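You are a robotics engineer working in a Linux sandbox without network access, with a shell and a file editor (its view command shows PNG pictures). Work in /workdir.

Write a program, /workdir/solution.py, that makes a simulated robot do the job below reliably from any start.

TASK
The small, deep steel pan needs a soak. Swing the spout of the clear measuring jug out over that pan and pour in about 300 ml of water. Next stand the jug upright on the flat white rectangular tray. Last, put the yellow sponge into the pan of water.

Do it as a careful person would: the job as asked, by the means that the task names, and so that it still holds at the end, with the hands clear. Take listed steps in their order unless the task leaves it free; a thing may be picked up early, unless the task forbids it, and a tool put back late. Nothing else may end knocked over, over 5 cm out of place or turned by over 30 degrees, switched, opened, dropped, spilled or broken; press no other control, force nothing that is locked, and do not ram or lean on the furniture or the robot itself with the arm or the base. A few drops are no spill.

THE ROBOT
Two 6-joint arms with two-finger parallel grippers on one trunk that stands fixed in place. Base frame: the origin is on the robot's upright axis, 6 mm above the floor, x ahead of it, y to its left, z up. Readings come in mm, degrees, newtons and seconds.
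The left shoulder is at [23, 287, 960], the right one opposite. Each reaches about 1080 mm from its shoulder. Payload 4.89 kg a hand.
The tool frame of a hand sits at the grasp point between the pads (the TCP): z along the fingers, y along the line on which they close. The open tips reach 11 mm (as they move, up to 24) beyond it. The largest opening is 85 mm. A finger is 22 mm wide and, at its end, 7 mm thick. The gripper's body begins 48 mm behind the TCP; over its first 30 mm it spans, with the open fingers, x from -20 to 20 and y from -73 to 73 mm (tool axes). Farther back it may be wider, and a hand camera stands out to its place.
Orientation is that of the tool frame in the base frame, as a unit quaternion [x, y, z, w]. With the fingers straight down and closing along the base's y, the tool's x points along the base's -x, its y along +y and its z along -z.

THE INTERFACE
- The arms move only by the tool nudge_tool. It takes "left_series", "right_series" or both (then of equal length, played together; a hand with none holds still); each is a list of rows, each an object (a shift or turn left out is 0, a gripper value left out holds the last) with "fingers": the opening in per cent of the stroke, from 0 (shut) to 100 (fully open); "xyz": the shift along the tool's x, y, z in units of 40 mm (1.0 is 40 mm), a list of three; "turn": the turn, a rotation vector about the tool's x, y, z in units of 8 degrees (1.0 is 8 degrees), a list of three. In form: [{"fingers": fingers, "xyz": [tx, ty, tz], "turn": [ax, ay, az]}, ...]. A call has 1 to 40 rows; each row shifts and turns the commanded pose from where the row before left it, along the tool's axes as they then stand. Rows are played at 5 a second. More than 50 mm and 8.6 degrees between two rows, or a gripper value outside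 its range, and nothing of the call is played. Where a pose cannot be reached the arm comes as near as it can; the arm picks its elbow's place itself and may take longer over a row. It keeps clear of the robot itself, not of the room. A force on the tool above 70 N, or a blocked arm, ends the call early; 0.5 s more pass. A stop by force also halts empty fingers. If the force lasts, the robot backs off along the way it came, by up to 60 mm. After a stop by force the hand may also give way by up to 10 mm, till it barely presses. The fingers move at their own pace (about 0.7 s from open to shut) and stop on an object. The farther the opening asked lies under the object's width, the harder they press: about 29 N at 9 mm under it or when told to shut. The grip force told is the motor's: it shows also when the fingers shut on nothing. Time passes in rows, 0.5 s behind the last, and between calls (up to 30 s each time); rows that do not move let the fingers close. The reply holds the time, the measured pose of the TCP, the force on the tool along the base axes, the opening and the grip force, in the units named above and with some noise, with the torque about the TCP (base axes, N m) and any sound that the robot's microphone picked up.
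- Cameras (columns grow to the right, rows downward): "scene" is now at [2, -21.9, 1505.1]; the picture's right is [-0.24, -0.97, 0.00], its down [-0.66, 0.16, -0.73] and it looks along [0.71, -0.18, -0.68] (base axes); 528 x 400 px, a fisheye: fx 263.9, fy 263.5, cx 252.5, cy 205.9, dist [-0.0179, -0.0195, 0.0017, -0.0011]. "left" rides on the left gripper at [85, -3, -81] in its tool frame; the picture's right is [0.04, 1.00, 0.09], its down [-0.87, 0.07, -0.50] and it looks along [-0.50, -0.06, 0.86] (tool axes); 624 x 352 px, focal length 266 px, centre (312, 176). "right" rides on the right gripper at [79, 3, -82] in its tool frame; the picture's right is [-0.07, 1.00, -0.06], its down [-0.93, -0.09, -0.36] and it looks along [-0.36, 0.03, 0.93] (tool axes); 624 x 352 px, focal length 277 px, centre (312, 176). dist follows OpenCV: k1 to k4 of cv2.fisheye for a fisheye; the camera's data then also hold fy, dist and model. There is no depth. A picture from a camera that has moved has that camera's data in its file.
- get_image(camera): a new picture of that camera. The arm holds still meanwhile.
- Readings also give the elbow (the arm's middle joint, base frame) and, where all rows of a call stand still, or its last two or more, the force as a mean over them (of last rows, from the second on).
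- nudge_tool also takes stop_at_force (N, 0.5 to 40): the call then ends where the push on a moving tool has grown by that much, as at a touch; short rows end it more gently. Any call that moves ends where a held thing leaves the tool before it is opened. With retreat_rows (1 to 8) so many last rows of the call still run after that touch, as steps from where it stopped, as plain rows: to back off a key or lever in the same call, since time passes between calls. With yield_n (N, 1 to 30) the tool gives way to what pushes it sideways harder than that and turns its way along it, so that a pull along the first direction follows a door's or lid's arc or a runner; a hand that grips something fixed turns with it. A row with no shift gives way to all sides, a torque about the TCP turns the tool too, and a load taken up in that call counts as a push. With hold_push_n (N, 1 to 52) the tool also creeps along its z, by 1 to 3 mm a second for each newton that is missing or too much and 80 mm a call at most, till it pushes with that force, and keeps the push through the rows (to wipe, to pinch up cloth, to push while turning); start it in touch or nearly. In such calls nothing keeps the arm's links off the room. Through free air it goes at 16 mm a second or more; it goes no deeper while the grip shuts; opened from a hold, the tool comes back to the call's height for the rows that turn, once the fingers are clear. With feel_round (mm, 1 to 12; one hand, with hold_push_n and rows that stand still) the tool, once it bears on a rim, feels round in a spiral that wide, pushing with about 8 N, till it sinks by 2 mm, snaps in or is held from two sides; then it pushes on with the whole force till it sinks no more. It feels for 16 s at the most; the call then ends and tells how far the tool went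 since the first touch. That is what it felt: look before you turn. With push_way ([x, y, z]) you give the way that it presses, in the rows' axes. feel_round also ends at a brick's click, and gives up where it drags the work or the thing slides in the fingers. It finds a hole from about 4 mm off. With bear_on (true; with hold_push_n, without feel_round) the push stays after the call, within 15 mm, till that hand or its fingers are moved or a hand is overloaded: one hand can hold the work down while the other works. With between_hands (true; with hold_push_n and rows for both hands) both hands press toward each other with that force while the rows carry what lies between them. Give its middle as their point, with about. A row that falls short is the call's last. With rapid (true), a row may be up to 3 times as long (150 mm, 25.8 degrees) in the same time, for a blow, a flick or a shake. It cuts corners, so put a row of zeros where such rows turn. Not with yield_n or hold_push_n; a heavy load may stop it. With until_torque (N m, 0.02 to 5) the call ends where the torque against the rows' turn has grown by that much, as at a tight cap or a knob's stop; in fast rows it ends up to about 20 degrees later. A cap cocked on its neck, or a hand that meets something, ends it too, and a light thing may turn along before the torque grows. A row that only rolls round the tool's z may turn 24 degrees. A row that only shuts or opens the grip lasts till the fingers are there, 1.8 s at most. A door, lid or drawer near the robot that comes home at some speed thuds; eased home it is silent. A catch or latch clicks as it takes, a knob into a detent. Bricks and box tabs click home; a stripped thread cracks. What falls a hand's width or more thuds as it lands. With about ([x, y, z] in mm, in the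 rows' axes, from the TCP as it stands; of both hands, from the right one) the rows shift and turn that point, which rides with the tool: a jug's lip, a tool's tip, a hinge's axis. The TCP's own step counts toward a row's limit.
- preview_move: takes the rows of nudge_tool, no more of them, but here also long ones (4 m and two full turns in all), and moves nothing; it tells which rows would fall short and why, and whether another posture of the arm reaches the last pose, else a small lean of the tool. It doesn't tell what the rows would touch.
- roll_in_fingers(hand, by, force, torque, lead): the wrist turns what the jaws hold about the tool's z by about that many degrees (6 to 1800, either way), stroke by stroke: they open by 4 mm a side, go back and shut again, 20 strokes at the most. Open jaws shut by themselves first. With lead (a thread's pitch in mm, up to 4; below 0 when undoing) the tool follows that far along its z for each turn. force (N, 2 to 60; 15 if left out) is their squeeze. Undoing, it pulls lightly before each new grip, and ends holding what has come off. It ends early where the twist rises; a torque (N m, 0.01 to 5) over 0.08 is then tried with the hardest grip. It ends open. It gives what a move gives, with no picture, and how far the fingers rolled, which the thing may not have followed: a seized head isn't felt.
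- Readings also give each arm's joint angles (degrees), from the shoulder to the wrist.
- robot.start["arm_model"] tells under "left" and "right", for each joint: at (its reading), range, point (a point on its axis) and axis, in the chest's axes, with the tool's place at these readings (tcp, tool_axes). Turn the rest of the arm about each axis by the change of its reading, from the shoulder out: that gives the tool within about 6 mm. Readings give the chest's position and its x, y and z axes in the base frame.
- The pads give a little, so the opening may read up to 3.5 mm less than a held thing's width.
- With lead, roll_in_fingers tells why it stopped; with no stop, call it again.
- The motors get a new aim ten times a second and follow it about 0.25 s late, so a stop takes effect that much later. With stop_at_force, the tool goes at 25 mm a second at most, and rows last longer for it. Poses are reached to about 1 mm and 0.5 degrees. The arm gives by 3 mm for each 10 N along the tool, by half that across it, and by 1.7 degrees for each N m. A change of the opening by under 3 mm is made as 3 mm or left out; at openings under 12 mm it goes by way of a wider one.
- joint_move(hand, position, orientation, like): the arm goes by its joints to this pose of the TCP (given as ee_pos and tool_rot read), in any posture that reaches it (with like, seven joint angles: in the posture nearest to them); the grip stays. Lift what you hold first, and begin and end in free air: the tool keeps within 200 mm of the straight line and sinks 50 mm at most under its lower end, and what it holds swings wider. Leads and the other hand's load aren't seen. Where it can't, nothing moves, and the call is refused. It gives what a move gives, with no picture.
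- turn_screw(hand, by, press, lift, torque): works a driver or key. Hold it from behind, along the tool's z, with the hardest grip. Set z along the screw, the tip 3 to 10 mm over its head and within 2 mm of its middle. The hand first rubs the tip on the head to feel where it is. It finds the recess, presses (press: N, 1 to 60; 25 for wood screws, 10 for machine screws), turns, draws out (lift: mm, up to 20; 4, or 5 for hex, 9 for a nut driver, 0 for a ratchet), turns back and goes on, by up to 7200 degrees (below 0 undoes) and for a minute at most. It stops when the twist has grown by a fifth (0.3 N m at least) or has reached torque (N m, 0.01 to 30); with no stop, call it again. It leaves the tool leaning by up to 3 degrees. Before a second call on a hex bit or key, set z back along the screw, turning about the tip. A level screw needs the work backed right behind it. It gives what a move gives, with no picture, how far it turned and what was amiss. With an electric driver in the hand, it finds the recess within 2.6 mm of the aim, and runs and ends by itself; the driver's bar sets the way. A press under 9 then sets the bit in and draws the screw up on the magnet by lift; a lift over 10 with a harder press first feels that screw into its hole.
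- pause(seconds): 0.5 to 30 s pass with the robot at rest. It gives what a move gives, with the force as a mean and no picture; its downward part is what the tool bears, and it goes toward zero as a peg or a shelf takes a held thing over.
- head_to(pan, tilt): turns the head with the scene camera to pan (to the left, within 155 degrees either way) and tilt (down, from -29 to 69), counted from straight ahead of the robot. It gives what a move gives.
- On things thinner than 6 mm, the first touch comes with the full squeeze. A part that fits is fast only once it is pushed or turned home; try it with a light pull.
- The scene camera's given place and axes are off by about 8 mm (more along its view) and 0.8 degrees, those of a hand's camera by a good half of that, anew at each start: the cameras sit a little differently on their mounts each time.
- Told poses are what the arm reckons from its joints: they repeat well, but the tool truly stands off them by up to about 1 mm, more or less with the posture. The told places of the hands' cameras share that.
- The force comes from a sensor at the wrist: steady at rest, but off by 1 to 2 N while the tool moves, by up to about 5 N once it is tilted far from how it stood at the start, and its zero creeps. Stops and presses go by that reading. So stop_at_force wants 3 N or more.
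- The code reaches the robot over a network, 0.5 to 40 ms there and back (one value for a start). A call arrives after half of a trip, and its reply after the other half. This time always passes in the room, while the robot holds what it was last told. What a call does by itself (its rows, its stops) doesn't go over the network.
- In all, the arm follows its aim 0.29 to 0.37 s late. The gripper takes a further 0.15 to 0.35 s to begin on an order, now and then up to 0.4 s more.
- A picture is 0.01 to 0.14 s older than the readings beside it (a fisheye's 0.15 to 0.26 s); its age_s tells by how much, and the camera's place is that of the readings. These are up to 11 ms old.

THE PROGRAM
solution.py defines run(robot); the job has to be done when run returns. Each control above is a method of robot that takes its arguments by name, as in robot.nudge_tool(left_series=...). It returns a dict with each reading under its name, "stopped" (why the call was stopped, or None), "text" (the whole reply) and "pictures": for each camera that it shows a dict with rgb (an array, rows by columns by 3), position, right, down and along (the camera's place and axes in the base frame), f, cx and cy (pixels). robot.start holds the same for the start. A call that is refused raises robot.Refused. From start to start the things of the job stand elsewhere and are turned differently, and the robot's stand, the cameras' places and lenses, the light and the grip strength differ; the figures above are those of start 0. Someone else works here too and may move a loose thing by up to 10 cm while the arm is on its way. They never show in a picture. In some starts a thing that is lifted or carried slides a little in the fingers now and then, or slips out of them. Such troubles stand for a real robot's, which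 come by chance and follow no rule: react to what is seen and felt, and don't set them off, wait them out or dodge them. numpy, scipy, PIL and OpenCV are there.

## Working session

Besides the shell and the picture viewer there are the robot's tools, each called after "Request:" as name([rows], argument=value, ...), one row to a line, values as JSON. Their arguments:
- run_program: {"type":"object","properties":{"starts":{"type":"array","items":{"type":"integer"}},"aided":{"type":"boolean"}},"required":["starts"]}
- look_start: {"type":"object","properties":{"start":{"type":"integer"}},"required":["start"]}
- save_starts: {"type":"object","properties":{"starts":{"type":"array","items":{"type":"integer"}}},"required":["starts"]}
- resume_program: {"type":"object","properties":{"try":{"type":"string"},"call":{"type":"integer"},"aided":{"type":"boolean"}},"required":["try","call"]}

Start 0 reads:
clock: 0.0
left_ee_pos: [440.0, 175.2, 1245.5]
left_tool_rot: [0.001, 1.0, 0.0, 0.001]
left_wrist_force: [0.0, 0.0, 0.0]
left_torque: [0.0, 0.0, 0.0]
left_gripper_width: 85.2
left_finger_force: 0.1
left_joint angles: [15.5, -6.3, 0.0, 80.7, 74.6, 90.0, 15.4]
left_elbow: [13.0, 426.0, 1382.1]
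right_ee_pos: [340.3, -185.8, 1293.7]
right_tool_rot: [0.0, 1.0, 0.001, -0.001]
right_wrist_force: [0.0, 0.0, 0.0]
right_torque: [0.0, 0.0, 0.0]
right_gripper_width: 85.2
right_finger_force: 0.0
right_joint angles: [18.3, -15.7, 0.0, 80.5, 64.8, 89.9, 18.3]
right_elbow: [-51.1, -449.1, 1368.8]
chest position: [-0.0, -0.1, 959.9]
chest axes: [[1.0, 0.0, 0.0], [0.0, 1.0, 0.0], [0.0, 0.0, 1.0]]
head pan, tilt: [-13.9, 42.8]
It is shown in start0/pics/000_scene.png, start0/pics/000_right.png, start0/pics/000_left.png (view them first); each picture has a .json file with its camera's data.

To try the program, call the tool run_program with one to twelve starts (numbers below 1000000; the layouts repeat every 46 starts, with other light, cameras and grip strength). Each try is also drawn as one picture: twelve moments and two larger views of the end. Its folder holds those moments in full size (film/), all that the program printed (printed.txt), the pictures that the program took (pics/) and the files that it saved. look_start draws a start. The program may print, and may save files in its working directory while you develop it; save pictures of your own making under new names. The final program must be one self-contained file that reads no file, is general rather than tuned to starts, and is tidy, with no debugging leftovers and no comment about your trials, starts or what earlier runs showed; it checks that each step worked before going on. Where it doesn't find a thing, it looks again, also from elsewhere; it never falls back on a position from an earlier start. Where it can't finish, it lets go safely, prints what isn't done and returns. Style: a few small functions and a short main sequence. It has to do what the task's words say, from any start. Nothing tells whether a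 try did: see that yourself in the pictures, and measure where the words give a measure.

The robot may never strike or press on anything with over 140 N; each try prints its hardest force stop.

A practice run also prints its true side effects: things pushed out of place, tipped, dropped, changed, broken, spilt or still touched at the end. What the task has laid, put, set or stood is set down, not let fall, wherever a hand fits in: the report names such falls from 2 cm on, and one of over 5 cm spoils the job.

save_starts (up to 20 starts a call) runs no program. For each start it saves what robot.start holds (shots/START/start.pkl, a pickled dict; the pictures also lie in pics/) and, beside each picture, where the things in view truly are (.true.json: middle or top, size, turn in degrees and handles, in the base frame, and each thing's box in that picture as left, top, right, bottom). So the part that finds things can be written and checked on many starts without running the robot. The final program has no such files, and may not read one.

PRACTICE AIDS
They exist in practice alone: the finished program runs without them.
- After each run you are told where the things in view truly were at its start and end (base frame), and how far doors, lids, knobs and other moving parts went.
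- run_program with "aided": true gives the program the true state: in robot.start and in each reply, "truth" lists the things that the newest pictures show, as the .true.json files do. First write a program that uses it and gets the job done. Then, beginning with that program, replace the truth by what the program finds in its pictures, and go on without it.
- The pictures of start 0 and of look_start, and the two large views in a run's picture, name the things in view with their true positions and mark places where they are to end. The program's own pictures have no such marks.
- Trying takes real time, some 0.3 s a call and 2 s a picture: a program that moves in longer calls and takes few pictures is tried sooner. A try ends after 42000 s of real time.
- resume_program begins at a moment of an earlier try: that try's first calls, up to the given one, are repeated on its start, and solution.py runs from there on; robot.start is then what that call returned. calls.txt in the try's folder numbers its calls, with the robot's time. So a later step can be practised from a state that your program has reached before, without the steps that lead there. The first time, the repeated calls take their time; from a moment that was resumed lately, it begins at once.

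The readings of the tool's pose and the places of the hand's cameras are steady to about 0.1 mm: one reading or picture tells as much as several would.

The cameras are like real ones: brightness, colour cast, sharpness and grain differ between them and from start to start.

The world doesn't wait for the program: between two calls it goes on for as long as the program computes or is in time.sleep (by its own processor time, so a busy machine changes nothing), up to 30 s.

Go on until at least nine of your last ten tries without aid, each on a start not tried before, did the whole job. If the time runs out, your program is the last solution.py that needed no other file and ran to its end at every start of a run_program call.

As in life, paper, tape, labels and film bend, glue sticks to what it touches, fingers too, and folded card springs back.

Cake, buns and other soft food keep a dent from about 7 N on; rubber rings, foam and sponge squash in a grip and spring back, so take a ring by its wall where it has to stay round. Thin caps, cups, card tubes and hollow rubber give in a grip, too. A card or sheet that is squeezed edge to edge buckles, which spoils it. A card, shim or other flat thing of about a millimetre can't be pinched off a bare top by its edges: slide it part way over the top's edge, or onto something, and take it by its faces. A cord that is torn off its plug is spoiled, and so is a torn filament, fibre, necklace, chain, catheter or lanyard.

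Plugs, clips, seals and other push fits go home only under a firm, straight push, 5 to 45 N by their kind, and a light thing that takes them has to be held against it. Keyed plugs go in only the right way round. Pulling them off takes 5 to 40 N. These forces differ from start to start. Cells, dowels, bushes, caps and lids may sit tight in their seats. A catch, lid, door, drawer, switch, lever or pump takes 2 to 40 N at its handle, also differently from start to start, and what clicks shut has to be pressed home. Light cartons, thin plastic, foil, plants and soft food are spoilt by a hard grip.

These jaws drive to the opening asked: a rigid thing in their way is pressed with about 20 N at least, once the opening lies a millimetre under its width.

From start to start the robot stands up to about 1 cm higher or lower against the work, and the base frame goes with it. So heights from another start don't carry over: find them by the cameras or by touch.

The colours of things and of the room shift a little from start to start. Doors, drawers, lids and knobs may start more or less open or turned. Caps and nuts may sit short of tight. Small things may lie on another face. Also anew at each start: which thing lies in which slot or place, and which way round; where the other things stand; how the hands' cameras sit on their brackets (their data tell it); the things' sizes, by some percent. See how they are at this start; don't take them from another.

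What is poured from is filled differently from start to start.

```bash
cd /workdir; ls -laR . | head -50; cat start0/pics/*.json; nproc; python3 -c "import cv2,scipy,numpy;print(cv2.__version__,scipy.__version__,numpy.__version__)"; pip list 2>/dev/null
```

```text
.:
total 16
drwxr-xr-x  4 agent agent 4096 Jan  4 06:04 .
drwxr-xr-x 22 root  root  4096 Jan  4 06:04 ..
drwxr-xr-x  2 agent agent 4096 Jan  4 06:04 pics
drwxr-xr-x  3 agent agent 4096 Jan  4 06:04 start0

./pics:
total 8
drwxr-xr-x 2 agent agent 4096 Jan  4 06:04 .
drwxr-xr-x 4 agent agent 4096 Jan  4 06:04 ..

./start0:
total 12
drwxr-xr-x 3 agent agent 4096 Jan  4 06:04 .
drwxr-xr-x 4 agent agent 4096 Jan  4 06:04 ..
drwxr-xr-x 2 agent agent 4096 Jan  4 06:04 pics

./start0/pics:
total 832
drwxr-xr-x 2 agent agent   4096 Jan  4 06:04 .
drwxr-xr-x 3 agent agent   4096 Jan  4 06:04 ..
-rw-r--r-- 1 agent agent    198 Jan  1  1970 000_left.json
-rw-r--r-- 1 agent agent 261704 Jan  1  1970 000_left.png
-rw-r--r-- 1 agent agent    195 Jan  1  1970 000_right.json
-rw-r--r-- 1 agent agent 254166 Jan  1  1970 000_right.png
-rw-r--r-- 1 agent agent    272 Jan  1  1970 000_scene.json
-rw-r--r-- 1 agent agent 310945 Jan  1  1970 000_scene.png
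{"position": [353.9, 172.8, 1326.0], "right": [-0.0339, 0.9955, -0.0885], "down": [0.8642, 0.0737, 0.4977], "along": [0.5019, -0.0596, -0.8628], "f": 265.6, "cx": 312.0, "cy": 176.0, "age_s": 0.092}{"position": [262.3, -183.3, 1375.3], "right": [0.0743, 0.9956, 0.058], "down": [0.9294, -0.0902, 0.3578], "along": [0.3615, 0.0274, -0.932], "f": 277.0, "cx": 312.0, "cy": 176.0, "age_s": 0.078}{"position": [2.0, -21.9, 1505.1], "right": [-0.2407, -0.9706, 0.0], "down": [-0.6591, 0.1634, -0.7341], "along": [0.7125, -0.1767, -0.679], "f": 263.9, "cx": 252.5, "cy": 205.9, "fy": 263.5, "dist": [-0.0179, -0.0195, 0.0017, -0.0011], "model": "fisheye", "age_s": 0.169}2
4.12.0 1.16.1 2.3.5
```

View /workdir/start0/pics/000_scene.png

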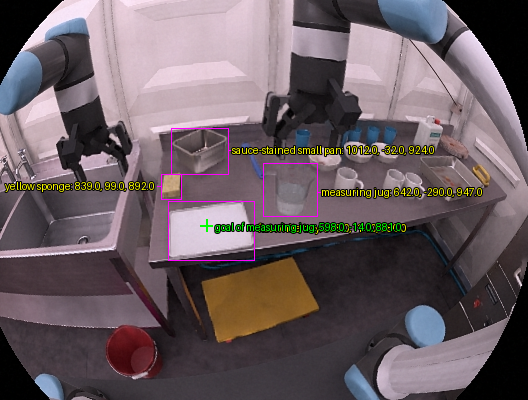

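View /workdir/start0/pics/000_right.png

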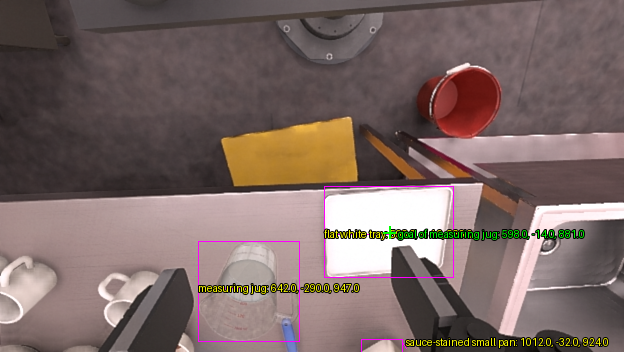

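View /workdir/start0/pics/000_left.png

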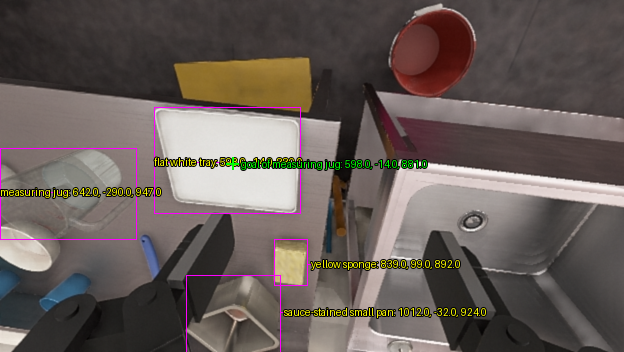

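Request:
save_starts(starts=[0,1,2,3,4,5,6,7,8,9,10,11,12,13,14,15,16,17,18,19])

```text
shots/0: start.pkl, pics/000_scene.true.json, pics/000_right.true.json, pics/000_left.true.json
shots/1: start.pkl, pics/000_scene.true.json, pics/000_right.true.json, pics/000_left.true.json
shots/2: start.pkl, pics/000_scene.true.json, pics/000_right.true.json, pics/000_left.true.json
shots/3: start.pkl, pics/000_scene.true.json, pics/000_right.true.json, pics/000_left.true.json
shots/4: start.pkl, pics/000_scene.true.json, pics/000_right.true.json, pics/000_left.true.json
shots/5: start.pkl, pics/000_scene.true.json, pics/000_right.true.json, pics/000_left.true.json
shots/6: start.pkl, pics/000_scene.true.json, pics/000_right.true.json, pics/000_left.true.json
shots/7: start.pkl, pics/000_scene.true.json, pics/000_right.true.json, pics/000_left.true.json
shots/8: start.pkl, pics/000_scene.true.json, pics/000_right.true.json, pics/000_left.true.json
shots/9: start.pkl, pics/000_scene.true.json, pics/000_right.true.json, pics/000_left.true.json
shots/10: start.pkl, pics/000_scene.true.json, pics/000_right.true.json, pics/000_left.true.json
shots/11: start.pkl, pics/000_scene.true.json, pics/000_right.true.json, pics/000_left.true.json
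shots/12: start.pkl, pics/000_scene.true.json, pics/000_right.true.json, pics/000_left.true.json
shots/13: start.pkl, pics/000_scene.true.json, pics/000_right.true.json, pics/000_left.true.json
shots/14: start.pkl, pics/000_scene.true.json, pics/000_right.true.json, pics/000_left.true.json
shots/15: start.pkl, pics/000_scene.true.json, pics/000_right.true.json, pics/000_left.true.json
shots/16: start.pkl, pics/000_scene.true.json, pics/000_right.true.json, pics/000_left.true.json
shots/17: start.pkl, pics/000_scene.true.json, pics/000_right.true.json, pics/000_left.true.json
shots/18: start.pkl, pics/000_scene.true.json, pics/000_right.true.json, pics/000_left.true.json
shots/19: start.pkl, pics/000_scene.true.json, pics/000_right.true.json, pics/000_left.true.json
```

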